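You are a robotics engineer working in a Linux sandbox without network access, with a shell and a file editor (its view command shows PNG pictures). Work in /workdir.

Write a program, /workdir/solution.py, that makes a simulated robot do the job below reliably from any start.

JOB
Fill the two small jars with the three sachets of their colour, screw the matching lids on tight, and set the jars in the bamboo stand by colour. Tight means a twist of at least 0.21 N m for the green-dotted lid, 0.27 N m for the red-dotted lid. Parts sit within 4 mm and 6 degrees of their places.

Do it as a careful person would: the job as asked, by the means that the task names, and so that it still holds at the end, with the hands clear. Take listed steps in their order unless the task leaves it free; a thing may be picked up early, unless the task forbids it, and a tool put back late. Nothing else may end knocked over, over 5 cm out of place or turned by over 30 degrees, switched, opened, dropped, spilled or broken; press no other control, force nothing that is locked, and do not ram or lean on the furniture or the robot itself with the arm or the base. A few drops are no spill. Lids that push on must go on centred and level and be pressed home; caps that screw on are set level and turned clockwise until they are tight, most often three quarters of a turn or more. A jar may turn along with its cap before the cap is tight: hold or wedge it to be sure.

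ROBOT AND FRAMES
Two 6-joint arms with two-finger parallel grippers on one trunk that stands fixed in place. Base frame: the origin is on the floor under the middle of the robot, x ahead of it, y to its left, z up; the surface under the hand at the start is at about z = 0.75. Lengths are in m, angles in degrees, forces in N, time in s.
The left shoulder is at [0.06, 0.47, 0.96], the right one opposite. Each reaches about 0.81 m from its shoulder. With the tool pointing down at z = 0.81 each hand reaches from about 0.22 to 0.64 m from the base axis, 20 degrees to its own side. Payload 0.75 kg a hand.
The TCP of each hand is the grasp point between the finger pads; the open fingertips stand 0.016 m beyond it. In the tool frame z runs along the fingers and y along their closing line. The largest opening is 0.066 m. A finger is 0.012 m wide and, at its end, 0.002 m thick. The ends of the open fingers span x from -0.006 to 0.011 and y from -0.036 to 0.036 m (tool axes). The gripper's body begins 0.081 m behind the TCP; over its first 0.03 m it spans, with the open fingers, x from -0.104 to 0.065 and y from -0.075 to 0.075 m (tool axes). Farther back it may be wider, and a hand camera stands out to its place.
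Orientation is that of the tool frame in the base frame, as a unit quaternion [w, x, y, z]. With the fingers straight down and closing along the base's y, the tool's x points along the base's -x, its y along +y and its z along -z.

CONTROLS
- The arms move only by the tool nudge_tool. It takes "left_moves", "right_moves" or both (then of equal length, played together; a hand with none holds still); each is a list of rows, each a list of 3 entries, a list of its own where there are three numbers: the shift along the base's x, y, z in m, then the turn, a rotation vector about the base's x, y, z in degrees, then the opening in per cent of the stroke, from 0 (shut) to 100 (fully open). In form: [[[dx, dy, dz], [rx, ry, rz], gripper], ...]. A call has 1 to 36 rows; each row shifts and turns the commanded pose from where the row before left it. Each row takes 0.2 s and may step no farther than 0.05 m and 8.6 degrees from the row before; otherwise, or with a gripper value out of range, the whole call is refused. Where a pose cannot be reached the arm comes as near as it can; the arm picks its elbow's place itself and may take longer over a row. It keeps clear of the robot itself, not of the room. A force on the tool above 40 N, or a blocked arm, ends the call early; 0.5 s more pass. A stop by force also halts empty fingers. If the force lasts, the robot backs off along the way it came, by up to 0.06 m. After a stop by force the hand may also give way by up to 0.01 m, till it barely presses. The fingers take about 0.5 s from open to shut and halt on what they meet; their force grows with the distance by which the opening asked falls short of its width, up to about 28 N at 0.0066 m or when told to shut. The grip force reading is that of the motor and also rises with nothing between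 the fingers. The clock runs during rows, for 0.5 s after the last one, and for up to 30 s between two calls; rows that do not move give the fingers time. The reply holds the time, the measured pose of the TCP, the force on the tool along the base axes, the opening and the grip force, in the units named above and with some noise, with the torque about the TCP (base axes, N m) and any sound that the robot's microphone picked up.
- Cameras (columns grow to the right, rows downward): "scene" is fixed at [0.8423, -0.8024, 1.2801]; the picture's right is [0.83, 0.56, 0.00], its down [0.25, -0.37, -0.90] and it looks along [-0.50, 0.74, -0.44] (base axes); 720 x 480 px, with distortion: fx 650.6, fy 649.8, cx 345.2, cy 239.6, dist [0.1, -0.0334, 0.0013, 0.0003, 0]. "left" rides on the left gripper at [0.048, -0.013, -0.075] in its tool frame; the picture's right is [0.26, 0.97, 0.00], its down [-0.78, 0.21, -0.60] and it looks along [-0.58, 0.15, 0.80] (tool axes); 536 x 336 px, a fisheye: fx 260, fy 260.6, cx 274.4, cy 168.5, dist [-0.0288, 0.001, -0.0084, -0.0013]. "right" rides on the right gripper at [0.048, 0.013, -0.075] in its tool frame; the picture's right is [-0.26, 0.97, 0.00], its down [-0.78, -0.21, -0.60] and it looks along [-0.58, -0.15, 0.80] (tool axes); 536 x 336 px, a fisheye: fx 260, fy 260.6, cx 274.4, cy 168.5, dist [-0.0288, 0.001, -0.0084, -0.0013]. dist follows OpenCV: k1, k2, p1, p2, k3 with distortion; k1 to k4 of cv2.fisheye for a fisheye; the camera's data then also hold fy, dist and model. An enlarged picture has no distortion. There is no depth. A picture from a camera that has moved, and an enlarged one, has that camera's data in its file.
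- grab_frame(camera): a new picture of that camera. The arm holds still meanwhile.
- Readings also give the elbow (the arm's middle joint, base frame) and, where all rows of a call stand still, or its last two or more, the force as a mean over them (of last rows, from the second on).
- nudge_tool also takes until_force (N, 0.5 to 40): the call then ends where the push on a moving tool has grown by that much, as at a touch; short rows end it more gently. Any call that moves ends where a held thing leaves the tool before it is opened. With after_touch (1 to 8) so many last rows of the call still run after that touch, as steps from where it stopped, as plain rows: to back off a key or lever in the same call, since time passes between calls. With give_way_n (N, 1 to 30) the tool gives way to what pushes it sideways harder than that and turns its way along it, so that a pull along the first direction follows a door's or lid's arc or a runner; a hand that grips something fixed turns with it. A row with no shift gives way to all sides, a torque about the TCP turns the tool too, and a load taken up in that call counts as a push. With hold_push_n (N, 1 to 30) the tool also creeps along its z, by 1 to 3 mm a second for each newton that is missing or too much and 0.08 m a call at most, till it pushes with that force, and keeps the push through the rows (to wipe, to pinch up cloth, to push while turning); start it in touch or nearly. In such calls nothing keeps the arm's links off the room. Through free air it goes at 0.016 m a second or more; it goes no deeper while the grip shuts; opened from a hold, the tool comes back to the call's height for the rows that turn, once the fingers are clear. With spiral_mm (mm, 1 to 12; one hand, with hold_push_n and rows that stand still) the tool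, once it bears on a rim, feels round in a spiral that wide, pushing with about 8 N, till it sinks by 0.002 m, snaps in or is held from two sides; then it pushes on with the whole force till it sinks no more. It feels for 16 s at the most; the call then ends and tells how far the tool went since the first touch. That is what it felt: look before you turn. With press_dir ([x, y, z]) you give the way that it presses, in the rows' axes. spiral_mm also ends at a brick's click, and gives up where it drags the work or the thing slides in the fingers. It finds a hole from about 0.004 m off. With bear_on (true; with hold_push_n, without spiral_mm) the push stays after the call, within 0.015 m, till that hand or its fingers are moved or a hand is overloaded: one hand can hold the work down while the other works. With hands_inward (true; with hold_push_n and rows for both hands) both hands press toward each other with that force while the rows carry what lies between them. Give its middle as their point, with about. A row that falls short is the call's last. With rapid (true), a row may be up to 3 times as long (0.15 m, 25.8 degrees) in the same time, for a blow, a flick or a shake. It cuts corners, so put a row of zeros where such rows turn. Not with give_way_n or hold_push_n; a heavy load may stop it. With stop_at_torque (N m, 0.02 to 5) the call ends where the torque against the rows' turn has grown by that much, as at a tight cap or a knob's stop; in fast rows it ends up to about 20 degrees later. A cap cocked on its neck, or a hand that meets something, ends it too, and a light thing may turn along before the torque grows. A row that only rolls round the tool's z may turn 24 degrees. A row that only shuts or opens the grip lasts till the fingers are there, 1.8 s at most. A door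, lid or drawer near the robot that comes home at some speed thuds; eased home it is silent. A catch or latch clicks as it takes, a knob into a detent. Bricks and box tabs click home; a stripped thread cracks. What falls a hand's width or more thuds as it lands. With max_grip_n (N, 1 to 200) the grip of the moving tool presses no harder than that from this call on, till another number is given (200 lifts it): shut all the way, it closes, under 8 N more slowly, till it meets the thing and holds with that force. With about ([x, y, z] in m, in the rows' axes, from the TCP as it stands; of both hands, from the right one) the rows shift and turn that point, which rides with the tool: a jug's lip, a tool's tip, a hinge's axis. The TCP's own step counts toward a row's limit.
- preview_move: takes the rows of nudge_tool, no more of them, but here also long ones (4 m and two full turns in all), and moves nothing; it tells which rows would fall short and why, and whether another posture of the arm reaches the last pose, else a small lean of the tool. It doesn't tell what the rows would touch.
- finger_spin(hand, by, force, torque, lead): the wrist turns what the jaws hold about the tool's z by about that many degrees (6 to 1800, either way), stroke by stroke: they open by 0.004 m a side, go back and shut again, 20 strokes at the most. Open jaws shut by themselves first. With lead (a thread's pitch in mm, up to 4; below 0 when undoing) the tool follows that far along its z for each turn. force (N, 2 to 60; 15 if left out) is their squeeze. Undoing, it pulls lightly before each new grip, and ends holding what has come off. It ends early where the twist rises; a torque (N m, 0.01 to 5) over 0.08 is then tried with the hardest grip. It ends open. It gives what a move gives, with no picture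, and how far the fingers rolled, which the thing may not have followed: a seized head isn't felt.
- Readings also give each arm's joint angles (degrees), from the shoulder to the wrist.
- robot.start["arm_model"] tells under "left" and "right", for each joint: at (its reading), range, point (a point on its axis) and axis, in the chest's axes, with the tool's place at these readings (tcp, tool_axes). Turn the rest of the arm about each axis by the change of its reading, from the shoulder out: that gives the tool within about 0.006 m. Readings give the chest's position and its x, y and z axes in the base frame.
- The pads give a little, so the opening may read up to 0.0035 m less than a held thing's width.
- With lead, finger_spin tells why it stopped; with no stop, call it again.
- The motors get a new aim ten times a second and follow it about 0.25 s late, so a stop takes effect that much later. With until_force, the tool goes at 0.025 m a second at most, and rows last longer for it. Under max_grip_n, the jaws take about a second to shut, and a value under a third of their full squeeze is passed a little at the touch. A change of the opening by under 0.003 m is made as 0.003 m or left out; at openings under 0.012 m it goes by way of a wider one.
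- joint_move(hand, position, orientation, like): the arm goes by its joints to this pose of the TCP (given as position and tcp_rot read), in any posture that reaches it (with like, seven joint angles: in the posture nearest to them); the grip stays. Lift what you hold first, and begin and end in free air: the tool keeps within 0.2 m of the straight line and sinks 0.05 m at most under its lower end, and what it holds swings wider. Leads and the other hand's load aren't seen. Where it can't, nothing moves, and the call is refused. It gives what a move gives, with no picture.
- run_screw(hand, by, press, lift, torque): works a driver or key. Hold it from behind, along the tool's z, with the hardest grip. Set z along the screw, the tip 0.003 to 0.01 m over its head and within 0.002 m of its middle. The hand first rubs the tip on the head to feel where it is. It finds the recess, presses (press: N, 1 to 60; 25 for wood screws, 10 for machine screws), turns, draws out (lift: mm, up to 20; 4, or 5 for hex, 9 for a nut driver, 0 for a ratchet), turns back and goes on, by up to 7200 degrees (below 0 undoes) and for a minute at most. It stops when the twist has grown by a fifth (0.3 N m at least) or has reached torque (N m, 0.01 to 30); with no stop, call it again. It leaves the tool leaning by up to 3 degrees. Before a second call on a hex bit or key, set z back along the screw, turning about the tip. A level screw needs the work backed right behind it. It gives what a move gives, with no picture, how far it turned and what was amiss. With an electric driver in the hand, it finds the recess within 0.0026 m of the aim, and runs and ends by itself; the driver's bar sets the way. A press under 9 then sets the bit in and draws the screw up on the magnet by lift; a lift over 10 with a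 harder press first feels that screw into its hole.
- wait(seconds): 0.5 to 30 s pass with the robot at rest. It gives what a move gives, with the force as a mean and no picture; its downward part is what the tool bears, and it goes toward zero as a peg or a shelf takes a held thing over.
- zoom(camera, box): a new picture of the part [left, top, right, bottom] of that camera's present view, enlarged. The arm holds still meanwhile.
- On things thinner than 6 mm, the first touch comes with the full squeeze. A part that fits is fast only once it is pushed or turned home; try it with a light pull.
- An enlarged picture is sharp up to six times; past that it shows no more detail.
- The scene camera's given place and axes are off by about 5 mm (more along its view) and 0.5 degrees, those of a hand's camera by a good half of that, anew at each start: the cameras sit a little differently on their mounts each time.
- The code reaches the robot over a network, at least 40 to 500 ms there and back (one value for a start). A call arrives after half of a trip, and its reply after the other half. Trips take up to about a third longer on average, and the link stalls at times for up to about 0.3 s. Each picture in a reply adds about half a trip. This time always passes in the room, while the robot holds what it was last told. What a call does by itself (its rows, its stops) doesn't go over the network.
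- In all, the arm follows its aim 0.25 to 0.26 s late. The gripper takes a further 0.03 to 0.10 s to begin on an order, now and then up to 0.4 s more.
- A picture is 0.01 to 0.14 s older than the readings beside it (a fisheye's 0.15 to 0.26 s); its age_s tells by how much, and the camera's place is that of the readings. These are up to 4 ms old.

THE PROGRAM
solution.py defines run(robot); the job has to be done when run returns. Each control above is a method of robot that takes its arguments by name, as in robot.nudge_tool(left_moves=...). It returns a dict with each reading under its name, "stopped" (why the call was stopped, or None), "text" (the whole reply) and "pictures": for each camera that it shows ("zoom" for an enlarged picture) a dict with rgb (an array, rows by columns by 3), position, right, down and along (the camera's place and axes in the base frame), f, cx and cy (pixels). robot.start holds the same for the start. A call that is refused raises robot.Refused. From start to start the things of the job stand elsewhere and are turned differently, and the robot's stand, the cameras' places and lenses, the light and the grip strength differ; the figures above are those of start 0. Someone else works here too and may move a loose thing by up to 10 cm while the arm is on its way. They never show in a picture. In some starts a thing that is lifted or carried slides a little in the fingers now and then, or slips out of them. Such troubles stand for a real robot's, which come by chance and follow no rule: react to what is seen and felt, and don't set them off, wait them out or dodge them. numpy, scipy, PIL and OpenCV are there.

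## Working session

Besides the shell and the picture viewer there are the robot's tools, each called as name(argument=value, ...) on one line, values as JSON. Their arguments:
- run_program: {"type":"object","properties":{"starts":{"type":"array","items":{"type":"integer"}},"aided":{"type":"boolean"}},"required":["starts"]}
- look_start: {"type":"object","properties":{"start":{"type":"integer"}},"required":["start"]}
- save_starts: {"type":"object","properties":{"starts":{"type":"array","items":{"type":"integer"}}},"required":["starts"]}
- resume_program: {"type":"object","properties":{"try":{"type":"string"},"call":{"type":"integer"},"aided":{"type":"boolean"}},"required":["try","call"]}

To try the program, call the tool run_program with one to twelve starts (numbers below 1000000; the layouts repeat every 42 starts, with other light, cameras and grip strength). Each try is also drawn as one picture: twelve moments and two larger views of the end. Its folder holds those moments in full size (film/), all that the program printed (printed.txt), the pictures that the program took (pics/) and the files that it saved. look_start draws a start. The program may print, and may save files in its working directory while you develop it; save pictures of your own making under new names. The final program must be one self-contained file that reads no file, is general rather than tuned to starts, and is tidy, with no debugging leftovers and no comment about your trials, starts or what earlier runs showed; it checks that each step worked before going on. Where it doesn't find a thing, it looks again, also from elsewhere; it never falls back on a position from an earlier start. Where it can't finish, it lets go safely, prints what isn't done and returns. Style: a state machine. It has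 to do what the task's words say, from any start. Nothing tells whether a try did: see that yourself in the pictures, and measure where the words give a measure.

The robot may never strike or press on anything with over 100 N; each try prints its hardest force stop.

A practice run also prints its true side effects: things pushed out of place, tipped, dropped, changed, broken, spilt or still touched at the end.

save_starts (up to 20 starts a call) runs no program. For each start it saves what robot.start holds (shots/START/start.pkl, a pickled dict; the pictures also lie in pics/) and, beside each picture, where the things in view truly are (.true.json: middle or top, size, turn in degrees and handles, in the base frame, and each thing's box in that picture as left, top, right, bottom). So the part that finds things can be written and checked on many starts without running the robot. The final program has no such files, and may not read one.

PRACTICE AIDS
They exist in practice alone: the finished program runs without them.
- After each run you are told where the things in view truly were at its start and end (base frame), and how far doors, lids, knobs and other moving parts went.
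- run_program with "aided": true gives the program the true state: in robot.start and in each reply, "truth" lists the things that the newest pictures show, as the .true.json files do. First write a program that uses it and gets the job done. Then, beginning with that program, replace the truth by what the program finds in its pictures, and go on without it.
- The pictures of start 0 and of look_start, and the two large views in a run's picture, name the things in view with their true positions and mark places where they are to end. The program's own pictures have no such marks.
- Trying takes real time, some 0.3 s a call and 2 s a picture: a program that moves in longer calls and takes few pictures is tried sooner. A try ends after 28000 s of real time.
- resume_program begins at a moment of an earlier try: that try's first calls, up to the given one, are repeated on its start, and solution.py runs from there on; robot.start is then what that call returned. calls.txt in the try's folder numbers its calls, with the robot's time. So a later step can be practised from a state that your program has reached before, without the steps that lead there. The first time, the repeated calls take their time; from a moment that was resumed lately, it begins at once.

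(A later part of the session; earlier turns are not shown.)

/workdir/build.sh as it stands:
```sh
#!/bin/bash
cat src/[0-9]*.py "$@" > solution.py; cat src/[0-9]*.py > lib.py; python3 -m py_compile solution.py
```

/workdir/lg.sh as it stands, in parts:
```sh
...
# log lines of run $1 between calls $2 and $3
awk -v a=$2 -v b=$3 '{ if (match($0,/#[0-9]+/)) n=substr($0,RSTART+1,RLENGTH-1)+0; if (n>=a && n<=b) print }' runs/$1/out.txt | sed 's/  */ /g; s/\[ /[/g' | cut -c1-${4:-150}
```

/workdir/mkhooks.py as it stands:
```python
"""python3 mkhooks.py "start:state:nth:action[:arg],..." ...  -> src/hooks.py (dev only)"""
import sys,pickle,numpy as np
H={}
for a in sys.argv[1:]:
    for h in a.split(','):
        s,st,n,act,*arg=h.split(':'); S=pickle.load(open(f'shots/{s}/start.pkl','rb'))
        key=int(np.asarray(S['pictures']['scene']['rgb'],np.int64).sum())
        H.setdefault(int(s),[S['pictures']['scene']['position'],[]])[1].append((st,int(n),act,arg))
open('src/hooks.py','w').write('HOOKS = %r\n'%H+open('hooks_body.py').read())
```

run_program(starts=[1,2,3,4,5,6,8,9], aided=true)

```text
start 1: the program crashed; ended at 0 s after 0 calls; force stops 0; side effects: none; picture: runs/026_start1/film.png
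truly, at the start (base frame, m): bamboo jar stand middle [0.45, 0.017, 0.762], turned 92.0 degrees; small jar middle [0.426, -0.291, 0.817], turned -87.0 degrees; slim tea sachet middle [0.302, 0.187, 0.816], turned -94.0 degrees; slim tea sachet middle [0.294, 0.075, 0.816], turned -94.0 degrees; slim tea sachet middle [0.342, 0.128, 0.816], turned -94.0 degrees; small jar middle [0.615, -0.067, 0.817], turned -19.0 degrees; slim tea sachet middle [0.298, 0.131, 0.816], turned -94.0 degrees; slim tea sachet middle [0.346, 0.184, 0.816], turned -94.0 degrees; slim tea sachet middle [0.338, 0.072, 0.816], turned -94.0 degrees; green-dotted lid middle [0.316, -0.186, 0.758], turned -87.0 degrees; red-dotted lid middle [0.453, -0.131, 0.758], turned -95.0 degrees; sachet rack middle [0.32, 0.129, 0.775], turned -94.0 degrees; kitchen scale tare button middle [0.557, 0.14, 0.769], slid to -0.0 (shut 0.0, open 0.002); kitchen scale middle [0.64, 0.2, 0.759], turned -87.0 degrees; cereal bowl middle [0.63, -0.23, 0.784], turned -90.0 degrees; big white box middle [0.641, 0.515, 0.827], turned -92.0 degrees
truly, at the end (base frame, m): bamboo jar stand middle [0.45, 0.017, 0.762], turned 92.0 degrees; small jar middle [0.426, -0.291, 0.817], turned -87.0 degrees; slim tea sachet middle [0.302, 0.187, 0.816], turned -94.0 degrees; slim tea sachet middle [0.294, 0.075, 0.816], turned -94.0 degrees; slim tea sachet middle [0.342, 0.128, 0.816], turned -94.0 degrees; small jar middle [0.615, -0.067, 0.817], turned -19.0 degrees; slim tea sachet middle [0.298, 0.131, 0.816], turned -94.0 degrees; slim tea sachet middle [0.346, 0.184, 0.816], turned -94.0 degrees; slim tea sachet middle [0.338, 0.072, 0.816], turned -94.0 degrees; green-dotted lid middle [0.316, -0.186, 0.758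], turned -87.0 degrees; red-dotted lid middle [0.453, -0.131, 0.758], turned -95.0 degrees; sachet rack middle [0.32, 0.129, 0.775], turned -94.0 degrees; kitchen scale tare button middle [0.557, 0.14, 0.769], slid to -0.0 (shut 0.0, open 0.002); kitchen scale middle [0.64, 0.2, 0.759], turned -87.0 degrees; cereal bowl middle [0.63, -0.23, 0.784], turned -90.0 degrees; big white box middle [0.641, 0.515, 0.827], turned -92.0 degrees
truly, parts that move: kitchen scale tare button slides from 0 (shut) to 2 (open) mm: -0 at the start, -0 to -0 on the way, -0 at the end
Traceback (most recent call last):
  File "solution.py", line 1992, in <module>
    HOOKS = {1: [array([ 0.6475, -1.1467,  1.1272]), [('present_jar', 1, 'drop', ['1']), ('find_again', 3, 'stop', [])]], 2: [array([ 0.2805, -0.8827,  1.1976]), [('present_jar', 1, 'drop', ['0.6']), ('find_again', 3, 'stop', [])]], 3: [array([ 0.8751, -1.1568,  1.4016]), [('put_jar', 1, 'drop', ['0.01']), ('find_again', 3, 'stop', [])]], 4: [array([ 0.1693, -0.8586,  1.0698]), [('insert_sachet', 1, 'drop', ['0.2']), ('find_again', 3, 'stop', [])]], 5: [array([0.3874, 1.0233, 1.3284]), [('insert_sachet', 1, 'drop', ['0.6']), ('find_again', 3, 'stop', [])]], 6: [array([0.4504, 0.6469, 1.2276]), [('insert_sachet', 2, 'drop', ['1']), ('find_again', 3, 'stop', [])]], 8: [array([-0.2314,  0.473 ,  1.0668]), [('present_jar', 1, 'drop', ['1']), ('find_again', 3, 'stop', [])]], 9: [array([ 0.0273, -0.7635,  1.1974]), [('put_jar', 1, 'drop', ['0.01']), ('find_again', 3, 'stop', [])]]}
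                 ^^^^^
NameError: name 'array' is not defined. Did you forget to import 'array'?

start 2: the program crashed; ended at 0 s after 0 calls; force stops 0; side effects: none; picture: runs/026_start2/film.png
truly, at the start (base frame, m): bamboo jar stand middle [0.472, -0.125, 0.762], turned 147.0 degrees; small jar middle [0.501, -0.362, 0.817], turned 7.0 degrees; slim tea sachet middle [0.362, 0.201, 0.816], turned -85.0 degrees; slim tea sachet middle [0.371, 0.09, 0.816], turned -85.0 degrees; slim tea sachet middle [0.41, 0.149, 0.816], turned -85.0 degrees; small jar middle [0.495, -0.266, 0.817], turned 0.0 degrees; slim tea sachet middle [0.367, 0.146, 0.816], turned -85.0 degrees; slim tea sachet middle [0.406, 0.205, 0.816], turned -85.0 degrees; slim tea sachet middle [0.415, 0.094, 0.816], turned -85.0 degrees; green-dotted lid middle [0.345, -0.265, 0.758], turned -90.0 degrees; red-dotted lid middle [0.337, -0.35, 0.758], turned -96.0 degrees; sachet rack middle [0.389, 0.147, 0.775], turned -85.0 degrees; kitchen scale tare button middle [0.557, 0.04, 0.769], slid to -0.0 (shut 0.0, open 0.002); kitchen scale middle [0.64, 0.1, 0.759], turned -87.0 degrees
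truly, at the end (base frame, m): bamboo jar stand middle [0.472, -0.125, 0.762], turned 147.0 degrees; small jar middle [0.501, -0.362, 0.817], turned 7.0 degrees; slim tea sachet middle [0.362, 0.201, 0.816], turned -85.0 degrees; slim tea sachet middle [0.371, 0.09, 0.816], turned -85.0 degrees; slim tea sachet middle [0.41, 0.149, 0.816], turned -85.0 degrees; small jar middle [0.495, -0.266, 0.817], turned 0.0 degrees; slim tea sachet middle [0.367, 0.146, 0.816], turned -85.0 degrees; slim tea sachet middle [0.406, 0.205, 0.816], turned -85.0 degrees; slim tea sachet middle [0.415, 0.094, 0.816], turned -85.0 degrees; green-dotted lid middle [0.345, -0.265, 0.758], turned -90.0 degrees; red-dotted lid middle [0.337, -0.35, 0.758], turned -96.0 degrees; sachet rack middle [0.389, 0.147, 0.775], turned -85.0 degrees; kitchen scale tare button middle [0.557, 0.04, 0.769], slid to -0.0 (shut 0.0, open 0.002); kitchen scale middle [0.64, 0.1, 0.759], turned -87.0 degrees
truly, parts that move: kitchen scale tare button slides from 0 (shut) to 2 (open) mm: -0 at the start, -0 to -0 on the way, -0 at the end
Traceback (most recent call last):
  File "solution.py", line 1992, in <module>
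    HOOKS = {1: [array([ 0.6475, -1.1467,  1.1272]), [('present_jar', 1, 'drop', ['1']), ('find_again', 3, 'stop', [])]], 2: [array([ 0.2805, -0.8827,  1.1976]), [('present_jar', 1, 'drop', ['0.6']), ('find_again', 3, 'stop', [])]], 3: [array([ 0.8751, -1.1568,  1.4016]), [('put_jar', 1, 'drop', ['0.01']), ('find_again', 3, 'stop', [])]], 4: [array([ 0.1693, -0.8586,  1.0698]), [('insert_sachet', 1, 'drop', ['0.2']), ('find_again', 3, 'stop', [])]], 5: [array([0.3874, 1.0233, 1.3284]), [('insert_sachet', 1, 'drop', ['0.6']), ('find_again', 3, 'stop', [])]], 6: [array([0.4504, 0.6469, 1.2276]), [('insert_sachet', 2, 'drop', ['1']), ('find_again', 3, 'stop', [])]], 8: [array([-0.2314,  0.473 ,  1.0668]), [('present_jar', 1, 'drop', ['1']), ('find_again', 3, 'stop', [])]], 9: [array([ 0.0273, -0.7635,  1.1974]), [('put_jar', 1, 'drop', ['0.01']), ('find_again', 3, 'stop', [])]]}
                 ^^^^^
NameError: name 'array' is not defined. Did you forget to import 'array'?

start 3: the program crashed; ended at 0 s after 0 calls; force stops 0; side effects: none; picture: runs/026_start3/film.png
truly, at the start (base frame, m): bamboo jar stand middle [0.516, -0.186, 0.762], turned 25.0 degrees; small jar middle [0.476, -0.421, 0.817], turned 59.0 degrees; slim tea sachet middle [0.346, 0.13, 0.816], turned -101.0 degrees; slim tea sachet middle [0.326, 0.02, 0.816], turned -101.0 degrees; slim tea sachet middle [0.379, 0.067, 0.816], turned -101.0 degrees; small jar middle [0.433, -0.318, 0.817], turned -67.0 degrees; slim tea sachet middle [0.336, 0.075, 0.816], turned -101.0 degrees; slim tea sachet middle [0.39, 0.122, 0.816], turned -101.0 degrees; slim tea sachet middle [0.369, 0.012, 0.816], turned -101.0 degrees; green-dotted lid middle [0.326, -0.311, 0.758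], turned -81.0 degrees; red-dotted lid middle [0.327, -0.447, 0.758], turned -78.0 degrees; sachet rack middle [0.358, 0.071, 0.775], turned -101.0 degrees; kitchen scale tare button middle [0.557, -0.01, 0.769], slid to -0.0 (shut 0.0, open 0.002); kitchen scale middle [0.64, 0.05, 0.759], turned -87.0 degrees; cereal bowl middle [0.63, -0.38, 0.784], turned -90.0 degrees
truly, at the end (base frame, m): bamboo jar stand middle [0.516, -0.186, 0.762], turned 25.0 degrees; small jar middle [0.476, -0.421, 0.817], turned 59.0 degrees; slim tea sachet middle [0.346, 0.13, 0.816], turned -101.0 degrees; slim tea sachet middle [0.326, 0.02, 0.816], turned -101.0 degrees; slim tea sachet middle [0.379, 0.067, 0.816], turned -101.0 degrees; small jar middle [0.433, -0.318, 0.817], turned -67.0 degrees; slim tea sachet middle [0.336, 0.075, 0.816], turned -101.0 degrees; slim tea sachet middle [0.39, 0.122, 0.816], turned -101.0 degrees; slim tea sachet middle [0.369, 0.012, 0.816], turned -101.0 degrees; green-dotted lid middle [0.326, -0.311, 0.758], turned -81.0 degrees; red-dotted lid middle [0.327, -0.447, 0.758], turned -78.0 degrees; sachet rack middle [0.358, 0.071, 0.775], turned -101.0 degrees; kitchen scale tare button middle [0.557, -0.01, 0.769], slid to -0.0 (shut 0.0, open 0.002); kitchen scale middle [0.64, 0.05, 0.759], turned -87.0 degrees; cereal bowl middle [0.63, -0.38, 0.784], turned -90.0 degrees
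truly, parts that move: kitchen scale tare button slides from 0 (shut) to 2 (open) mm: -0 at the start, -0 to -0 on the way, -0 at the end
Traceback (most recent call last):
  File "solution.py", line 1992, in <module>
    HOOKS = {1: [array([ 0.6475, -1.1467,  1.1272]), [('present_jar', 1, 'drop', ['1']), ('find_again', 3, 'stop', [])]], 2: [array([ 0.2805, -0.8827,  1.1976]), [('present_jar', 1, 'drop', ['0.6']), ('find_again', 3, 'stop', [])]], 3: [array([ 0.8751, -1.1568,  1.4016]), [('put_jar', 1, 'drop', ['0.01']), ('find_again', 3, 'stop', [])]], 4: [array([ 0.1693, -0.8586,  1.0698]), [('insert_sachet', 1, 'drop', ['0.2']), ('find_again', 3, 'stop', [])]], 5: [array([0.3874, 1.0233, 1.3284]), [('insert_sachet', 1, 'drop', ['0.6']), ('find_again', 3, 'stop', [])]], 6: [array([0.4504, 0.6469, 1.2276]), [('insert_sachet', 2, 'drop', ['1']), ('find_again', 3, 'stop', [])]], 8: [array([-0.2314,  0.473 ,  1.0668]), [('present_jar', 1, 'drop', ['1']), ('find_again', 3, 'stop', [])]], 9: [array([ 0.0273, -0.7635,  1.1974]), [('put_jar', 1, 'drop', ['0.01']), ('find_again', 3, 'stop', [])]]}
                 ^^^^^
NameError: name 'array' is not defined. Did you forget to import 'array'?

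start 4: the program crashed; ended at 0 s after 0 calls; force stops 0; side effects: none; picture: runs/026_start4/film.png
truly, at the start (base frame, m): bamboo jar stand middle [0.397, -0.088, 0.762], turned 28.0 degrees; small jar middle [0.427, -0.328, 0.817], turned -71.0 degrees; slim tea sachet middle [0.374, 0.177, 0.816], turned -97.0 degrees; slim tea sachet middle [0.36, 0.066, 0.816], turned -97.0 degrees; slim tea sachet middle [0.411, 0.116, 0.816], turned -97.0 degrees; small jar middle [0.473, -0.22, 0.817], turned 3.0 degrees; slim tea sachet middle [0.367, 0.122, 0.816], turned -97.0 degrees; slim tea sachet middle [0.418, 0.172, 0.816], turned -97.0 degrees; slim tea sachet middle [0.403, 0.061, 0.816], turned -97.0 degrees; green-dotted lid middle [0.339, -0.216, 0.758], turned -85.0 degrees; red-dotted lid middle [0.345, -0.315, 0.758], turned -90.0 degrees; sachet rack middle [0.389, 0.119, 0.775], turned -97.0 degrees; kitchen scale tare button middle [0.557, 0.09, 0.769], slid to -0.0 (shut 0.0, open 0.002); cereal bowl middle [0.63, -0.28, 0.784], turned -90.0 degrees; kitchen scale middle [0.64, 0.15, 0.759], turned -87.0 degrees
truly, at the end (base frame, m): bamboo jar stand middle [0.397, -0.088, 0.762], turned 28.0 degrees; small jar middle [0.427, -0.328, 0.817], turned -71.0 degrees; slim tea sachet middle [0.374, 0.177, 0.816], turned -97.0 degrees; slim tea sachet middle [0.36, 0.066, 0.816], turned -97.0 degrees; slim tea sachet middle [0.411, 0.116, 0.816], turned -97.0 degrees; small jar middle [0.473, -0.22, 0.817], turned 3.0 degrees; slim tea sachet middle [0.367, 0.122, 0.816], turned -97.0 degrees; slim tea sachet middle [0.418, 0.172, 0.816], turned -97.0 degrees; slim tea sachet middle [0.403, 0.061, 0.816], turned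 -97.0 degrees; green-dotted lid middle [0.339, -0.216, 0.758], turned -85.0 degrees; red-dotted lid middle [0.345, -0.315, 0.758], turned -90.0 degrees; sachet rack middle [0.389, 0.119, 0.775], turned -97.0 degrees; kitchen scale tare button middle [0.557, 0.09, 0.769], slid to -0.0 (shut 0.0, open 0.002); cereal bowl middle [0.63, -0.28, 0.784], turned -90.0 degrees; kitchen scale middle [0.64, 0.15, 0.759], turned -87.0 degrees
truly, parts that move: kitchen scale tare button slides from 0 (shut) to 2 (open) mm: -0 at the start, -0 to -0 on the way, -0 at the end
Traceback (most recent call last):
  File "solution.py", line 1992, in <module>
    HOOKS = {1: [array([ 0.6475, -1.1467,  1.1272]), [('present_jar', 1, 'drop', ['1']), ('find_again', 3, 'stop', [])]], 2: [array([ 0.2805, -0.8827,  1.1976]), [('present_jar', 1, 'drop', ['0.6']), ('find_again', 3, 'stop', [])]], 3: [array([ 0.8751, -1.1568,  1.4016]), [('put_jar', 1, 'drop', ['0.01']), ('find_again', 3, 'stop', [])]], 4: [array([ 0.1693, -0.8586,  1.0698]), [('insert_sachet', 1, 'drop', ['0.2']), ('find_again', 3, 'stop', [])]], 5: [array([0.3874, 1.0233, 1.3284]), [('insert_sachet', 1, 'drop', ['0.6']), ('find_again', 3, 'stop', [])]], 6: [array([0.4504, 0.6469, 1.2276]), [('insert_sachet', 2, 'drop', ['1']), ('find_again', 3, 'stop', [])]], 8: [array([-0.2314,  0.473 ,  1.0668]), [('present_jar', 1, 'drop', ['1']), ('find_again', 3, 'stop', [])]], 9: [array([ 0.0273, -0.7635,  1.1974]), [('put_jar', 1, 'drop', ['0.01']), ('find_again', 3, 'stop', [])]]}
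                 ^^^^^
NameError: name 'array' is not defined. Did you forget to import 'array'?

start 5: the program crashed; ended at 0 s after 0 calls; force stops 0; side effects: none; picture: runs/026_start5/film.png
truly, at the start (base frame, m): bamboo jar stand middle [0.5, 0.017, 0.762], turned 175.0 degrees; small jar middle [0.531, -0.272, 0.817], turned -44.0 degrees; slim tea sachet middle [0.497, 0.237, 0.816], turned -90.0 degrees; slim tea sachet middle [0.497, 0.125, 0.816], turned -90.0 degrees; slim tea sachet middle [0.541, 0.182, 0.816], turned -90.0 degrees; small jar middle [0.59, -0.158, 0.817], turned -19.0 degrees; slim tea sachet middle [0.497, 0.181, 0.816], turned -90.0 degrees; slim tea sachet middle [0.541, 0.238, 0.816], turned -90.0 degrees; slim tea sachet middle [0.541, 0.126, 0.816], turned -90.0 degrees; green-dotted lid middle [0.499, -0.103, 0.758], turned -108.0 degrees; red-dotted lid middle [0.445, -0.265, 0.758], turned -90.0 degrees; sachet rack middle [0.519, 0.181, 0.775], turned -90.0 degrees; kitchen scale tare button middle [0.657, 0.14, 0.769], slid to -0.0 (shut 0.0, open 0.002); kitchen scale middle [0.74, 0.2, 0.759], turned -87.0 degrees
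truly, at the end (base frame, m): bamboo jar stand middle [0.5, 0.017, 0.762], turned 175.0 degrees; small jar middle [0.531, -0.272, 0.817], turned -44.0 degrees; slim tea sachet middle [0.497, 0.237, 0.816], turned -90.0 degrees; slim tea sachet middle [0.497, 0.125, 0.816], turned -90.0 degrees; slim tea sachet middle [0.541, 0.182, 0.816], turned -90.0 degrees; small jar middle [0.59, -0.158, 0.817], turned -19.0 degrees; slim tea sachet middle [0.497, 0.181, 0.816], turned -90.0 degrees; slim tea sachet middle [0.541, 0.238, 0.816], turned -90.0 degrees; slim tea sachet middle [0.541, 0.126, 0.816], turned -90.0 degrees; green-dotted lid middle [0.499, -0.103, 0.758], turned -108.0 degrees; red-dotted lid middle [0.445, -0.265, 0.758], turned -90.0 degrees; sachet rack middle [0.519, 0.181, 0.775], turned -90.0 degrees; kitchen scale tare button middle [0.657, 0.14, 0.769], slid to -0.0 (shut 0.0, open 0.002); kitchen scale middle [0.74, 0.2, 0.759], turned -87.0 degrees
truly, parts that move: kitchen scale tare button slides from 0 (shut) to 2 (open) mm: -0 at the start, -0 to -0 on the way, -0 at the end
Traceback (most recent call last):
  File "solution.py", line 1992, in <module>
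    HOOKS = {1: [array([ 0.6475, -1.1467,  1.1272]), [('present_jar', 1, 'drop', ['1']), ('find_again', 3, 'stop', [])]], 2: [array([ 0.2805, -0.8827,  1.1976]), [('present_jar', 1, 'drop', ['0.6']), ('find_again', 3, 'stop', [])]], 3: [array([ 0.8751, -1.1568,  1.4016]), [('put_jar', 1, 'drop', ['0.01']), ('find_again', 3, 'stop', [])]], 4: [array([ 0.1693, -0.8586,  1.0698]), [('insert_sachet', 1, 'drop', ['0.2']), ('find_again', 3, 'stop', [])]], 5: [array([0.3874, 1.0233, 1.3284]), [('insert_sachet', 1, 'drop', ['0.6']), ('find_again', 3, 'stop', [])]], 6: [array([0.4504, 0.6469, 1.2276]), [('insert_sachet', 2, 'drop', ['1']), ('find_again', 3, 'stop', [])]], 8: [array([-0.2314,  0.473 ,  1.0668]), [('present_jar', 1, 'drop', ['1']), ('find_again', 3, 'stop', [])]], 9: [array([ 0.0273, -0.7635,  1.1974]), [('put_jar', 1, 'drop', ['0.01']), ('find_again', 3, 'stop', [])]]}
                 ^^^^^
NameError: name 'array' is not defined. Did you forget to import 'array'?

start 6: the program crashed; ended at 0 s after 0 calls; force stops 0; side effects: none; picture: runs/026_start6/film.png
truly, at the start (base frame, m): bamboo jar stand middle [0.486, -0.221, 0.762], turned 42.0 degrees; small jar middle [0.399, -0.495, 0.817], turned -141.0 degrees; slim tea sachet middle [0.334, 0.084, 0.816], turned -106.0 degrees; slim tea sachet middle [0.304, -0.024, 0.816], turned -106.0 degrees; slim tea sachet middle [0.361, 0.018, 0.816], turned -106.0 degrees; small jar middle [0.41, -0.363, 0.817], turned 99.0 degrees; slim tea sachet middle [0.319, 0.03, 0.816], turned -106.0 degrees; slim tea sachet middle [0.377, 0.072, 0.816], turned -106.0 degrees; slim tea sachet middle [0.346, -0.036, 0.816], turned -106.0 degrees; green-dotted lid middle [0.289, -0.329, 0.758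], turned -101.0 degrees; red-dotted lid middle [0.293, -0.489, 0.758], turned -72.0 degrees; sachet rack middle [0.34, 0.024, 0.775], turned -106.0 degrees; kitchen scale tare button middle [0.507, -0.059, 0.769], slid to -0.0 (shut 0.0, open 0.002); cereal bowl middle [0.58, -0.43, 0.784], turned -90.0 degrees; kitchen scale middle [0.59, 0.0, 0.759], turned -87.0 degrees; big white box middle [0.591, 0.315, 0.827], turned -92.0 degrees
truly, at the end (base frame, m): bamboo jar stand middle [0.486, -0.221, 0.762], turned 42.0 degrees; small jar middle [0.399, -0.495, 0.817], turned -141.0 degrees; slim tea sachet middle [0.334, 0.084, 0.816], turned -106.0 degrees; slim tea sachet middle [0.304, -0.024, 0.816], turned -106.0 degrees; slim tea sachet middle [0.361, 0.018, 0.816], turned -106.0 degrees; small jar middle [0.41, -0.363, 0.817], turned 99.0 degrees; slim tea sachet middle [0.319, 0.03, 0.816], turned -106.0 degrees; slim tea sachet middle [0.377, 0.072, 0.816], turned -106.0 degrees; slim tea sachet middle [0.346, -0.036, 0.816], turned -106.0 degrees; green-dotted lid middle [0.289, -0.329, 0.758], turned -101.0 degrees; red-dotted lid middle [0.293, -0.489, 0.758], turned -72.0 degrees; sachet rack middle [0.34, 0.024, 0.775], turned -106.0 degrees; kitchen scale tare button middle [0.507, -0.059, 0.769], slid to -0.0 (shut 0.0, open 0.002); cereal bowl middle [0.58, -0.43, 0.784], turned -90.0 degrees; kitchen scale middle [0.59, 0.0, 0.759], turned -87.0 degrees; big white box middle [0.591, 0.315, 0.827], turned -92.0 degrees
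truly, parts that move: kitchen scale tare button slides from 0 (shut) to 2 (open) mm: -0 at the start, -0 to -0 on the way, -0 at the end
Traceback (most recent call last):
  File "solution.py", line 1992, in <module>
    HOOKS = {1: [array([ 0.6475, -1.1467,  1.1272]), [('present_jar', 1, 'drop', ['1']), ('find_again', 3, 'stop', [])]], 2: [array([ 0.2805, -0.8827,  1.1976]), [('present_jar', 1, 'drop', ['0.6']), ('find_again', 3, 'stop', [])]], 3: [array([ 0.8751, -1.1568,  1.4016]), [('put_jar', 1, 'drop', ['0.01']), ('find_again', 3, 'stop', [])]], 4: [array([ 0.1693, -0.8586,  1.0698]), [('insert_sachet', 1, 'drop', ['0.2']), ('find_again', 3, 'stop', [])]], 5: [array([0.3874, 1.0233, 1.3284]), [('insert_sachet', 1, 'drop', ['0.6']), ('find_again', 3, 'stop', [])]], 6: [array([0.4504, 0.6469, 1.2276]), [('insert_sachet', 2, 'drop', ['1']), ('find_again', 3, 'stop', [])]], 8: [array([-0.2314,  0.473 ,  1.0668]), [('present_jar', 1, 'drop', ['1']), ('find_again', 3, 'stop', [])]], 9: [array([ 0.0273, -0.7635,  1.1974]), [('put_jar', 1, 'drop', ['0.01']), ('find_again', 3, 'stop', [])]]}
                 ^^^^^
NameError: name 'array' is not defined. Did you forget to import 'array'?

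start 8: the program crashed; ended at 0 s after 0 calls; force stops 0; side effects: none; picture: runs/026_start8/film.png
truly, at the start (base frame, m): bamboo jar stand middle [0.392, -0.071, 0.762], turned -111.0 degrees; small jar middle [0.486, -0.333, 0.817], turned -180.0 degrees; slim tea sachet middle [0.433, 0.207, 0.816], turned -91.0 degrees; slim tea sachet middle [0.432, 0.095, 0.816], turned -91.0 degrees; slim tea sachet middle [0.477, 0.15, 0.816], turned -91.0 degrees; small jar middle [0.45, -0.235, 0.817], turned -67.0 degrees; slim tea sachet middle [0.433, 0.151, 0.816], turned -91.0 degrees; slim tea sachet middle [0.477, 0.206, 0.816], turned -91.0 degrees; slim tea sachet middle [0.476, 0.094, 0.816], turned -91.0 degrees; green-dotted lid middle [0.361, -0.218, 0.758], turned -88.0 degrees; red-dotted lid middle [0.324, -0.349, 0.758], turned -76.0 degrees; sachet rack middle [0.455, 0.151, 0.775], turned -91.0 degrees; cereal bowl middle [0.63, -0.28, 0.784], turned -90.0 degrees; kitchen scale middle [0.64, 0.15, 0.759], turned -87.0 degrees
truly, at the end (base frame, m): bamboo jar stand middle [0.392, -0.071, 0.762], turned -111.0 degrees; small jar middle [0.486, -0.333, 0.817], turned -180.0 degrees; slim tea sachet middle [0.433, 0.207, 0.816], turned -91.0 degrees; slim tea sachet middle [0.432, 0.095, 0.816], turned -91.0 degrees; slim tea sachet middle [0.477, 0.15, 0.816], turned -91.0 degrees; small jar middle [0.45, -0.235, 0.817], turned -67.0 degrees; slim tea sachet middle [0.433, 0.151, 0.816], turned -91.0 degrees; slim tea sachet middle [0.477, 0.206, 0.816], turned -91.0 degrees; slim tea sachet middle [0.476, 0.094, 0.816], turned -91.0 degrees; green-dotted lid middle [0.361, -0.218, 0.758], turned -88.0 degrees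; red-dotted lid middle [0.324, -0.349, 0.758], turned -76.0 degrees; sachet rack middle [0.455, 0.151, 0.775], turned -91.0 degrees; cereal bowl middle [0.63, -0.28, 0.784], turned -90.0 degrees; kitchen scale middle [0.64, 0.15, 0.759], turned -87.0 degrees
Traceback (most recent call last):
  File "solution.py", line 1992, in <module>
    HOOKS = {1: [array([ 0.6475, -1.1467,  1.1272]), [('present_jar', 1, 'drop', ['1']), ('find_again', 3, 'stop', [])]], 2: [array([ 0.2805, -0.8827,  1.1976]), [('present_jar', 1, 'drop', ['0.6']), ('find_again', 3, 'stop', [])]], 3: [array([ 0.8751, -1.1568,  1.4016]), [('put_jar', 1, 'drop', ['0.01']), ('find_again', 3, 'stop', [])]], 4: [array([ 0.1693, -0.8586,  1.0698]), [('insert_sachet', 1, 'drop', ['0.2']), ('find_again', 3, 'stop', [])]], 5: [array([0.3874, 1.0233, 1.3284]), [('insert_sachet', 1, 'drop', ['0.6']), ('find_again', 3, 'stop', [])]], 6: [array([0.4504, 0.6469, 1.2276]), [('insert_sachet', 2, 'drop', ['1']), ('find_again', 3, 'stop', [])]], 8: [array([-0.2314,  0.473 ,  1.0668]), [('present_jar', 1, 'drop', ['1']), ('find_again', 3, 'stop', [])]], 9: [array([ 0.0273, -0.7635,  1.1974]), [('put_jar', 1, 'drop', ['0.01']), ('find_again', 3, 'stop', [])]]}
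                 ^^^^^
NameError: name 'array' is not defined. Did you forget to import 'array'?

start 9: the program crashed; ended at 0 s after 0 calls; force stops 0; side effects: none; picture: runs/026_start9/film.png
truly, at the start (base frame, m): bamboo jar stand middle [0.516, -0.06, 0.762], turned 7.0 degrees; small jar middle [0.379, -0.222, 0.817], turned -121.0 degrees; slim tea sachet middle [0.362, 0.237, 0.816], turned -102.0 degrees; slim tea sachet middle [0.34, 0.127, 0.816], turned -102.0 degrees; slim tea sachet middle [0.394, 0.173, 0.816], turned -102.0 degrees; small jar middle [0.493, -0.18, 0.817], turned 165.0 degrees; slim tea sachet middle [0.351, 0.182, 0.816], turned -102.0 degrees; slim tea sachet middle [0.406, 0.228, 0.816], turned -102.0 degrees; slim tea sachet middle [0.383, 0.118, 0.816], turned -102.0 degrees; green-dotted lid middle [0.346, -0.073, 0.758], turned -121.0 degrees; red-dotted lid middle [0.389, -0.32, 0.758], turned -71.0 degrees; sachet rack middle [0.373, 0.177, 0.775], turned -102.0 degrees; cereal bowl middle [0.63, -0.28, 0.784], turned -90.0 degrees; kitchen scale tare button middle [0.557, 0.09, 0.769], slid to -0.0 (shut 0.0, open 0.002); kitchen scale middle [0.64, 0.15, 0.759], turned -87.0 degrees
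truly, at the end (base frame, m): bamboo jar stand middle [0.516, -0.06, 0.762], turned 7.0 degrees; small jar middle [0.379, -0.222, 0.817], turned -121.0 degrees; slim tea sachet middle [0.362, 0.237, 0.816], turned -102.0 degrees; slim tea sachet middle [0.34, 0.127, 0.816], turned -102.0 degrees; slim tea sachet middle [0.394, 0.173, 0.816], turned -102.0 degrees; small jar middle [0.493, -0.18, 0.817], turned 165.0 degrees; slim tea sachet middle [0.351, 0.182, 0.816], turned -102.0 degrees; slim tea sachet middle [0.406, 0.228, 0.816], turned -102.0 degrees; slim tea sachet middle [0.383, 0.118, 0.816], turned -102.0 degrees; green-dotted lid middle [0.346, -0.073, 0.758], turned -121.0 degrees; red-dotted lid middle [0.389, -0.32, 0.758], turned -71.0 degrees; sachet rack middle [0.373, 0.177, 0.775], turned -102.0 degrees; cereal bowl middle [0.63, -0.28, 0.784], turned -90.0 degrees; kitchen scale tare button middle [0.557, 0.09, 0.769], slid to -0.0 (shut 0.0, open 0.002); kitchen scale middle [0.64, 0.15, 0.759], turned -87.0 degrees
truly, parts that move: kitchen scale tare button slides from 0 (shut) to 2 (open) mm: -0 at the start, -0 to -0 on the way, -0 at the end
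Traceback (most recent call last):
  File "solution.py", line 1992, in <module>
    HOOKS = {1: [array([ 0.6475, -1.1467,  1.1272]), [('present_jar', 1, 'drop', ['1']), ('find_again', 3, 'stop', [])]], 2: [array([ 0.2805, -0.8827,  1.1976]), [('present_jar', 1, 'drop', ['0.6']), ('find_again', 3, 'stop', [])]], 3: [array([ 0.8751, -1.1568,  1.4016]), [('put_jar', 1, 'drop', ['0.01']), ('find_again', 3, 'stop', [])]], 4: [array([ 0.1693, -0.8586,  1.0698]), [('insert_sachet', 1, 'drop', ['0.2']), ('find_again', 3, 'stop', [])]], 5: [array([0.3874, 1.0233, 1.3284]), [('insert_sachet', 1, 'drop', ['0.6']), ('find_again', 3, 'stop', [])]], 6: [array([0.4504, 0.6469, 1.2276]), [('insert_sachet', 2, 'drop', ['1']), ('find_again', 3, 'stop', [])]], 8: [array([-0.2314,  0.473 ,  1.0668]), [('present_jar', 1, 'drop', ['1']), ('find_again', 3, 'stop', [])]], 9: [array([ 0.0273, -0.7635,  1.1974]), [('put_jar', 1, 'drop', ['0.01']), ('find_again', 3, 'stop', [])]]}
                 ^^^^^
NameError: name 'array' is not defined. Did you forget to import 'array'?
```

```bash
cd /workdir && sed -i "s/\[S\['pictures'\]\['scene'\]\['position'\],\[\]\]/[[float(x) for x in S['pictures']['scene']['position']],[]]/" mkhooks.py && sed -i 's/python3 -m py_compile solution.py/python3 -c "import solution"/' build.sh && python3 mkhooks.py 1:present_jar:1:drop:1,1:find_again:2:stop 2:present_jar:1:drop:0.6,2:find_again:2:stop 3:put_jar:1:drop:0.01,3:find_again:2:stop 4:insert_sachet:1:drop:0.2,4:find_again:2:stop 5:insert_sachet:1:drop:0.6,5:find_again:2:stop 6:insert_sachet:2:drop:1,6:find_again:2:stop && sed -i 's/:find_again:2:/:find_again:3:/' src/hooks.py && sed -i "s/('find_again', 2,/('find_again', 3,/g" src/hooks.py && ./build.sh src/dev.py src/hooks.py && head -1 src/hooks.py | cut -c1-300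 && python3 fake.py - 3
```

```text
HOOKS = {1: [[0.6475, -1.1467, 1.1272], [('present_jar', 1, 'drop', ['1']), ('find_again', 3, 'stop', [])]], 2: [[0.2805, -0.8827, 1.1976], [('present_jar', 1, 'drop', ['0.6']), ('find_again', 3, 'stop', [])]], 3: [[0.8751, -1.1568, 1.4016], [('put_jar', 1, 'drop', ['0.01']), ('find_again', 3, 'stop
3 done takG putG takR putR steR takG putG steG takR putR staR takG putG staG cpu 40 slowest 12.3 sim 671 carry 2.5 hi 0.00 {}
```

run_program(starts=[1,2,3,4,5,6], aided=true)

```text
start 1: the program ran to its end; ended at 216 s after 137 calls; force stops 0; side effects: none; picture: runs/027_start1/film.png
truly, at the start (base frame, m): bamboo jar stand middle [0.45, 0.017, 0.762], turned 92.0 degrees; small jar middle [0.426, -0.291, 0.817], turned -87.0 degrees; slim tea sachet middle [0.302, 0.187, 0.816], turned -94.0 degrees; slim tea sachet middle [0.294, 0.075, 0.816], turned -94.0 degrees; slim tea sachet middle [0.342, 0.128, 0.816], turned -94.0 degrees; small jar middle [0.615, -0.067, 0.817], turned -19.0 degrees; slim tea sachet middle [0.298, 0.131, 0.816], turned -94.0 degrees; slim tea sachet middle [0.346, 0.184, 0.816], turned -94.0 degrees; slim tea sachet middle [0.338, 0.072, 0.816], turned -94.0 degrees; green-dotted lid middle [0.316, -0.186, 0.758], turned -87.0 degrees; red-dotted lid middle [0.453, -0.131, 0.758], turned -95.0 degrees; sachet rack middle [0.32, 0.129, 0.775], turned -94.0 degrees; kitchen scale tare button middle [0.557, 0.14, 0.769], slid to -0.0 (shut 0.0, open 0.002); kitchen scale middle [0.64, 0.2, 0.759], turned -87.0 degrees; cereal bowl middle [0.63, -0.23, 0.784], turned -90.0 degrees; big white box middle [0.641, 0.515, 0.827], turned -92.0 degrees
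truly, at the end (base frame, m): bamboo jar stand middle [0.45, 0.017, 0.762], turned 92.0 degrees; small jar middle [0.354, 0.009, 0.78], turned -29.0 degrees; slim tea sachet middle [0.302, 0.188, 0.816], turned -95.0 degrees; slim tea sachet middle [0.292, 0.076, 0.816], turned -95.0 degrees; slim tea sachet middle [0.341, 0.128, 0.816], turned -95.0 degrees; small jar middle [0.615, -0.067, 0.817], turned -19.0 degrees; slim tea sachet middle [0.297, 0.132, 0.816], turned -95.0 degrees; slim tea sachet middle [0.346, 0.184, 0.816], turned -95.0 degrees; slim tea sachet middle [0.336, 0.072, 0.816], turned -95.0 degrees; green-dotted lid middle [0.316, -0.186, 0.758], turned -87.0 degrees; red-dotted lid middle [0.453, -0.131, 0.758], turned -95.0 degrees; sachet rack middle [0.319, 0.13, 0.775], turned -95.0 degrees; kitchen scale tare button middle [0.557, 0.14, 0.769], slid to -0.0 (shut 0.0, open 0.002)
truly, parts that move: kitchen scale tare button slides from 0 (shut) to 2 (open) mm: -0 at the start, -0 to -0 on the way, -0 at the end
troubles 2 left 2 2 2

start 2: the program ran to its end; ended at 177 s after 131 calls; force stops 0; side effects: none; picture: runs/027_start2/film.png
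truly, at the start (base frame, m): bamboo jar stand middle [0.472, -0.125, 0.762], turned 147.0 degrees; small jar middle [0.501, -0.362, 0.817], turned 7.0 degrees; slim tea sachet middle [0.362, 0.201, 0.816], turned -85.0 degrees; slim tea sachet middle [0.371, 0.09, 0.816], turned -85.0 degrees; slim tea sachet middle [0.41, 0.149, 0.816], turned -85.0 degrees; small jar middle [0.495, -0.266, 0.817], turned 0.0 degrees; slim tea sachet middle [0.367, 0.146, 0.816], turned -85.0 degrees; slim tea sachet middle [0.406, 0.205, 0.816], turned -85.0 degrees; slim tea sachet middle [0.415, 0.094, 0.816], turned -85.0 degrees; green-dotted lid middle [0.345, -0.265, 0.758], turned -90.0 degrees; red-dotted lid middle [0.337, -0.35, 0.758], turned -96.0 degrees; sachet rack middle [0.389, 0.147, 0.775], turned -85.0 degrees; kitchen scale tare button middle [0.557, 0.04, 0.769], slid to -0.0 (shut 0.0, open 0.002); kitchen scale middle [0.64, 0.1, 0.759], turned -87.0 degrees
truly, at the end (base frame, m): bamboo jar stand middle [0.472, -0.125, 0.762], turned 147.0 degrees; slim tea sachet middle [0.362, 0.201, 0.816], turned -85.0 degrees; slim tea sachet middle [0.371, 0.09, 0.816], turned -85.0 degrees; slim tea sachet middle [0.41, 0.149, 0.816], turned -85.0 degrees; small jar middle [0.495, -0.266, 0.817], turned 0.0 degrees; slim tea sachet middle [0.367, 0.146, 0.816], turned -85.0 degrees; slim tea sachet middle [0.406, 0.205, 0.816], turned -85.0 degrees; slim tea sachet middle [0.415, 0.094, 0.816], turned -85.0 degrees; green-dotted lid middle [0.346, -0.266, 0.758], turned -90.0 degrees; red-dotted lid middle [0.337, -0.35, 0.758], turned -96.0 degrees; sachet rack middle [0.389, 0.147, 0.775], turned -85.0 degrees
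truly, parts that move: kitchen scale tare button slides from 0 (shut) to 2 (open) mm: -0 at the start, -0 to -0 on the way, -0 at the end
troubles 2 left 2 2 2

start 3: the program ran to its end; ended at 371 s after 213 calls; force stops 0; side effects: none; picture: runs/027_start3/film.png
truly, at the start (base frame, m): bamboo jar stand middle [0.516, -0.186, 0.762], turned 25.0 degrees; small jar middle [0.476, -0.421, 0.817], turned 59.0 degrees; slim tea sachet middle [0.346, 0.13, 0.816], turned -101.0 degrees; slim tea sachet middle [0.326, 0.02, 0.816], turned -101.0 degrees; slim tea sachet middle [0.379, 0.067, 0.816], turned -101.0 degrees; small jar middle [0.433, -0.318, 0.817], turned -67.0 degrees; slim tea sachet middle [0.336, 0.075, 0.816], turned -101.0 degrees; slim tea sachet middle [0.39, 0.122, 0.816], turned -101.0 degrees; slim tea sachet middle [0.369, 0.012, 0.816], turned -101.0 degrees; green-dotted lid middle [0.326, -0.311, 0.758], turned -81.0 degrees; red-dotted lid middle [0.327, -0.447, 0.758], turned -78.0 degrees; sachet rack middle [0.358, 0.071, 0.775], turned -101.0 degrees; kitchen scale tare button middle [0.557, -0.01, 0.769], slid to -0.0 (shut 0.0, open 0.002); kitchen scale middle [0.64, 0.05, 0.759], turned -87.0 degrees; cereal bowl middle [0.63, -0.38, 0.784], turned -90.0 degrees
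truly, at the end (base frame, m): bamboo jar stand middle [0.516, -0.186, 0.762], turned 25.0 degrees; small jar middle [0.327, -0.041, 0.809], turned 120.0 degrees; slim tea sachet middle [0.333, -0.037, 0.797], turned -32.0 degrees; slim tea sachet middle [0.327, -0.044, 0.81], turned -32.0 degrees; slim tea sachet middle [0.326, -0.038, 0.802], turned -33.0 degrees; small jar middle [0.433, -0.318, 0.817], turned -67.0 degrees; slim tea sachet middle [0.339, 0.075, 0.816], turned -99.0 degrees; slim tea sachet middle [0.391, 0.124, 0.816], turned -99.0 degrees; slim tea sachet middle [0.376, 0.012, 0.816], turned -99.0 degrees; green-dotted lid middle [0.326, -0.311, 0.758], turned -81.0 degrees; red-dotted lid middle [0.327, -0.447, 0.758], turned -78.0 degrees; sachet rack middle [0.361, 0.072, 0.775], turned -99.0 degrees
truly, parts that move: kitchen scale tare button slides from 0 (shut) to 2 (open) mm: -0 at the start, -0 to -0 on the way, -0 at the end; top desk pedestal drawer slides from 0 (shut) to 455 (open) mm: 0 at the start, 0 to 0 on the way, 0 at the end
troubles 2 left 1 2 2

start 4: the program ran to its end; ended at 178 s after 113 calls; force stops 0; side effects: none; picture: runs/027_start4/film.png
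truly, at the start (base frame, m): bamboo jar stand middle [0.397, -0.088, 0.762], turned 28.0 degrees; small jar middle [0.427, -0.328, 0.817], turned -71.0 degrees; slim tea sachet middle [0.374, 0.177, 0.816], turned -97.0 degrees; slim tea sachet middle [0.36, 0.066, 0.816], turned -97.0 degrees; slim tea sachet middle [0.411, 0.116, 0.816], turned -97.0 degrees; small jar middle [0.473, -0.22, 0.817], turned 3.0 degrees; slim tea sachet middle [0.367, 0.122, 0.816], turned -97.0 degrees; slim tea sachet middle [0.418, 0.172, 0.816], turned -97.0 degrees; slim tea sachet middle [0.403, 0.061, 0.816], turned -97.0 degrees; green-dotted lid middle [0.339, -0.216, 0.758], turned -85.0 degrees; red-dotted lid middle [0.345, -0.315, 0.758], turned -90.0 degrees; sachet rack middle [0.389, 0.119, 0.775], turned -97.0 degrees; kitchen scale tare button middle [0.557, 0.09, 0.769], slid to -0.0 (shut 0.0, open 0.002); cereal bowl middle [0.63, -0.28, 0.784], turned -90.0 degrees; kitchen scale middle [0.64, 0.15, 0.759], turned -87.0 degrees
truly, at the end (base frame, m): bamboo jar stand middle [0.397, -0.088, 0.762], turned 28.0 degrees; small jar middle [0.427, -0.327, 0.817], turned -71.0 degrees; slim tea sachet middle [0.336, 0.182, 0.785], turned -97.0 degrees; slim tea sachet middle [0.36, 0.066, 0.816], turned -97.0 degrees; slim tea sachet middle [0.411, 0.116, 0.816], turned -97.0 degrees; small jar middle [0.473, -0.22, 0.817], turned 3.0 degrees; slim tea sachet middle [0.367, 0.122, 0.816], turned -97.0 degrees; slim tea sachet middle [0.418, 0.172, 0.816], turned -97.0 degrees; slim tea sachet middle [0.403, 0.061, 0.816], turned -97.0 degrees; green-dotted lid middle [0.339, -0.216, 0.758], turned -85.0 degrees; red-dotted lid middle [0.345, -0.315, 0.758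], turned -90.0 degrees; sachet rack middle [0.389, 0.119, 0.775], turned -97.0 degrees
truly, parts that move: kitchen scale tare button slides from 0 (shut) to 2 (open) mm: -0 at the start, -0 to -0 on the way, -0 at the end; top desk pedestal drawer slides from 0 (shut) to 455 (open) mm: 0 at the start, 0 to 0 on the way, 0 at the end
troubles 2 left 2 2 2

start 5: the program ran to its end; ended at 183 s after 123 calls; force stops 0; side effects: none; picture: runs/027_start5/film.png
truly, at the start (base frame, m): bamboo jar stand middle [0.5, 0.017, 0.762], turned 175.0 degrees; small jar middle [0.531, -0.272, 0.817], turned -44.0 degrees; slim tea sachet middle [0.497, 0.237, 0.816], turned -90.0 degrees; slim tea sachet middle [0.497, 0.125, 0.816], turned -90.0 degrees; slim tea sachet middle [0.541, 0.182, 0.816], turned -90.0 degrees; small jar middle [0.59, -0.158, 0.817], turned -19.0 degrees; slim tea sachet middle [0.497, 0.181, 0.816], turned -90.0 degrees; slim tea sachet middle [0.541, 0.238, 0.816], turned -90.0 degrees; slim tea sachet middle [0.541, 0.126, 0.816], turned -90.0 degrees; green-dotted lid middle [0.499, -0.103, 0.758], turned -108.0 degrees; red-dotted lid middle [0.445, -0.265, 0.758], turned -90.0 degrees; sachet rack middle [0.519, 0.181, 0.775], turned -90.0 degrees; kitchen scale tare button middle [0.657, 0.14, 0.769], slid to -0.0 (shut 0.0, open 0.002); kitchen scale middle [0.74, 0.2, 0.759], turned -87.0 degrees
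truly, at the end (base frame, m): bamboo jar stand middle [0.5, 0.017, 0.762], turned 175.0 degrees; small jar middle [0.532, -0.272, 0.817], turned -44.0 degrees; slim tea sachet middle [0.462, 0.226, 0.786], turned -90.0 degrees; slim tea sachet middle [0.497, 0.125, 0.816], turned -90.0 degrees; slim tea sachet middle [0.541, 0.181, 0.816], turned -90.0 degrees; small jar middle [0.59, -0.158, 0.817], turned -19.0 degrees; slim tea sachet middle [0.497, 0.181, 0.816], turned -90.0 degrees; slim tea sachet middle [0.541, 0.237, 0.816], turned -90.0 degrees; slim tea sachet middle [0.541, 0.125, 0.816], turned -90.0 degrees; green-dotted lid middle [0.499, -0.103, 0.758], turned -108.0 degrees; red-dotted lid middle [0.445, -0.265, 0.758], turned -90.0 degrees; sachet rack middle [0.519, 0.181, 0.775], turned -90.0 degrees
truly, parts that move: kitchen scale tare button slides from 0 (shut) to 2 (open) mm: -0 at the start, -0 to -0 on the way, -0 at the end; top desk pedestal drawer slides from 0 (shut) to 455 (open) mm: 0 at the start, 0 to 0 on the way, 0 at the end
troubles 2 left 2 2 2

start 6: the program ran to its end; ended at 225 s after 144 calls; force stops 0; side effects: none; picture: runs/027_start6/film.png
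truly, at the start (base frame, m): bamboo jar stand middle [0.486, -0.221, 0.762], turned 42.0 degrees; small jar middle [0.399, -0.495, 0.817], turned -141.0 degrees; slim tea sachet middle [0.334, 0.084, 0.816], turned -106.0 degrees; slim tea sachet middle [0.304, -0.024, 0.816], turned -106.0 degrees; slim tea sachet middle [0.361, 0.018, 0.816], turned -106.0 degrees; small jar middle [0.41, -0.363, 0.817], turned 99.0 degrees; slim tea sachet middle [0.319, 0.03, 0.816], turned -106.0 degrees; slim tea sachet middle [0.377, 0.072, 0.816], turned -106.0 degrees; slim tea sachet middle [0.346, -0.036, 0.816], turned -106.0 degrees; green-dotted lid middle [0.289, -0.329, 0.758], turned -101.0 degrees; red-dotted lid middle [0.293, -0.489, 0.758], turned -72.0 degrees; sachet rack middle [0.34, 0.024, 0.775], turned -106.0 degrees; kitchen scale tare button middle [0.507, -0.059, 0.769], slid to -0.0 (shut 0.0, open 0.002); cereal bowl middle [0.58, -0.43, 0.784], turned -90.0 degrees; kitchen scale middle [0.59, 0.0, 0.759], turned -87.0 degrees; big white box middle [0.591, 0.315, 0.827], turned -92.0 degrees
truly, at the end (base frame, m): bamboo jar stand middle [0.486, -0.221, 0.762], turned 42.0 degrees; small jar middle [0.398, -0.492, 0.817], turned -141.0 degrees; slim tea sachet middle [0.4, -0.491, 0.814], turned -61.0 degrees; slim tea sachet middle [0.304, -0.024, 0.816], turned -106.0 degrees; slim tea sachet middle [0.212, -0.097, 0.754], turned -17.0 degrees; small jar middle [0.41, -0.363, 0.817], turned 99.0 degrees; slim tea sachet middle [0.319, 0.03, 0.816], turned -106.0 degrees; slim tea sachet middle [0.377, 0.072, 0.816], turned -106.0 degrees; slim tea sachet middle [0.346, -0.036, 0.816], turned -106.0 degrees; green-dotted lid middle [0.289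, -0.329, 0.758], turned -101.0 degrees; red-dotted lid middle [0.293, -0.489, 0.758], turned -72.0 degrees; sachet rack middle [0.34, 0.024, 0.775], turned -106.0 degrees; big white box middle [0.591, 0.315, 0.827], turned -92.0 degrees; cereal bowl middle [0.58, -0.43, 0.784], turned -90.0 degrees; kitchen scale tare button middle [0.507, -0.059, 0.769], slid to -0.0 (shut 0.0, open 0.002)
truly, parts that move: kitchen scale tare button slides from 0 (shut) to 2 (open) mm: -0 at the start, -0 to -0 on the way, -0 at the end; controller grip button slides from 0 (shut) to 3 (open) mm: -0 at the start, -0 to -0 on the way, -0 at the end
troubles 2 left 2 2 2
```

```bash
cd /workdir && for s in 1 2 3 4 5 6; do echo == $s; grep -E "DROP|^[a-z_]+: " runs/027_start$s/out.txt | sed 's/  */ /g'; grep "TRUE" runs/027_start$s/out.txt | grep -vE " 0$|stand|rack" | sort -u | head -4; done; ls runs/027_start1/film | tail -3; python3 - <<'E'
import cv2,glob,numpy as np
ims=[cv2.imread('runs/027_start%d/film.png'%s)[600:] for s in range(1,7)]
ims=[cv2.resize(i,None,fx=.7,fy=.7,interpolation=cv2.INTER_AREA) for i in ims]
cv2.imwrite('tmp/m.png',np.vstack([np.hstack(ims[i:i+2]) for i in (0,2,4)]))
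E
```

```text
== 1
 DROP at [309.1 -64.3 29.4] y72 t24.6
present_jar: the green jar has slipped out
find_again: the green jar isn't found
      TRUE slim tea sachet [292.  76.  66.] -95.0 90
      TRUE slim tea sachet [297. 132.  66.] -95.0 90
      TRUE slim tea sachet [302. 188.  66.] -95.0 90
      TRUE slim tea sachet [336.  72.  66.] -95.0 90
== 2
 DROP at [ 332. -228.7 52.5] y58 t17.5
present_jar: the green jar has slipped out
find_again: the green jar isn't found
      TRUE slim tea sachet [362. 201.  66.] -85.0 90
      TRUE slim tea sachet [367. 146.  66.] -85.0 90
      TRUE slim tea sachet [371.  90.  66.] -85.0 90
      TRUE slim tea sachet [406. 205.  66.] -85.0 90
== 3
 DROP at [ 309. -103.5 47.4] y88 t24.8
put_jar: the green jar has slipped out
find_again: the green jar isn't found
      TRUE slim tea sachet [326. -38.  52.] -33.0 41
      TRUE slim tea sachet [327. -44.  60.] -32.0 41
      TRUE slim tea sachet [333. -37.  47.] -32.0 41
      TRUE slim tea sachet [339.  75.  66.] -99.0 90
== 4
 DROP at [356.6 176.6 91.8] y-86 t5.1
insert_sachet: the sachet has slipped out
find_again: a sachet is lost
      TRUE slim tea sachet [336. 182.  35.] -97.0 33
      TRUE slim tea sachet [360.  66.  66.] -97.0 90
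      TRUE slim tea sachet [367. 122.  66.] -97.0 90
      TRUE slim tea sachet [403.  61.  66.] -97.0 90
== 5
 DROP at [417. 224.3 158.2] y-59 t15.1
insert_sachet: the sachet has slipped out
find_again: a sachet is lost
      TRUE slim tea sachet [462. 226.  36.] -90.0 35
      TRUE slim tea sachet [497. 125.  66.] -90.0 90
      TRUE slim tea sachet [497. 181.  66.] -90.0 90
      TRUE slim tea sachet [541. 125.  66.] -90.0 90
== 6
 DROP at [224.9 -50.2 188.3] y-25 t24.1
insert_sachet: the sachet has slipped out
find_again: a sachet is lost
      TRUE slim tea sachet [ 288. -112.   88.] -28.0 68
      TRUE slim tea sachet [ 289. -112.   89.] -28.0 68
      TRUE slim tea sachet [212. -97.   4.] -17.0 180
      TRUE slim tea sachet [304. -24.  66.] -106.0 90
09_178s.png
10_199s.png
11_216s.png
```

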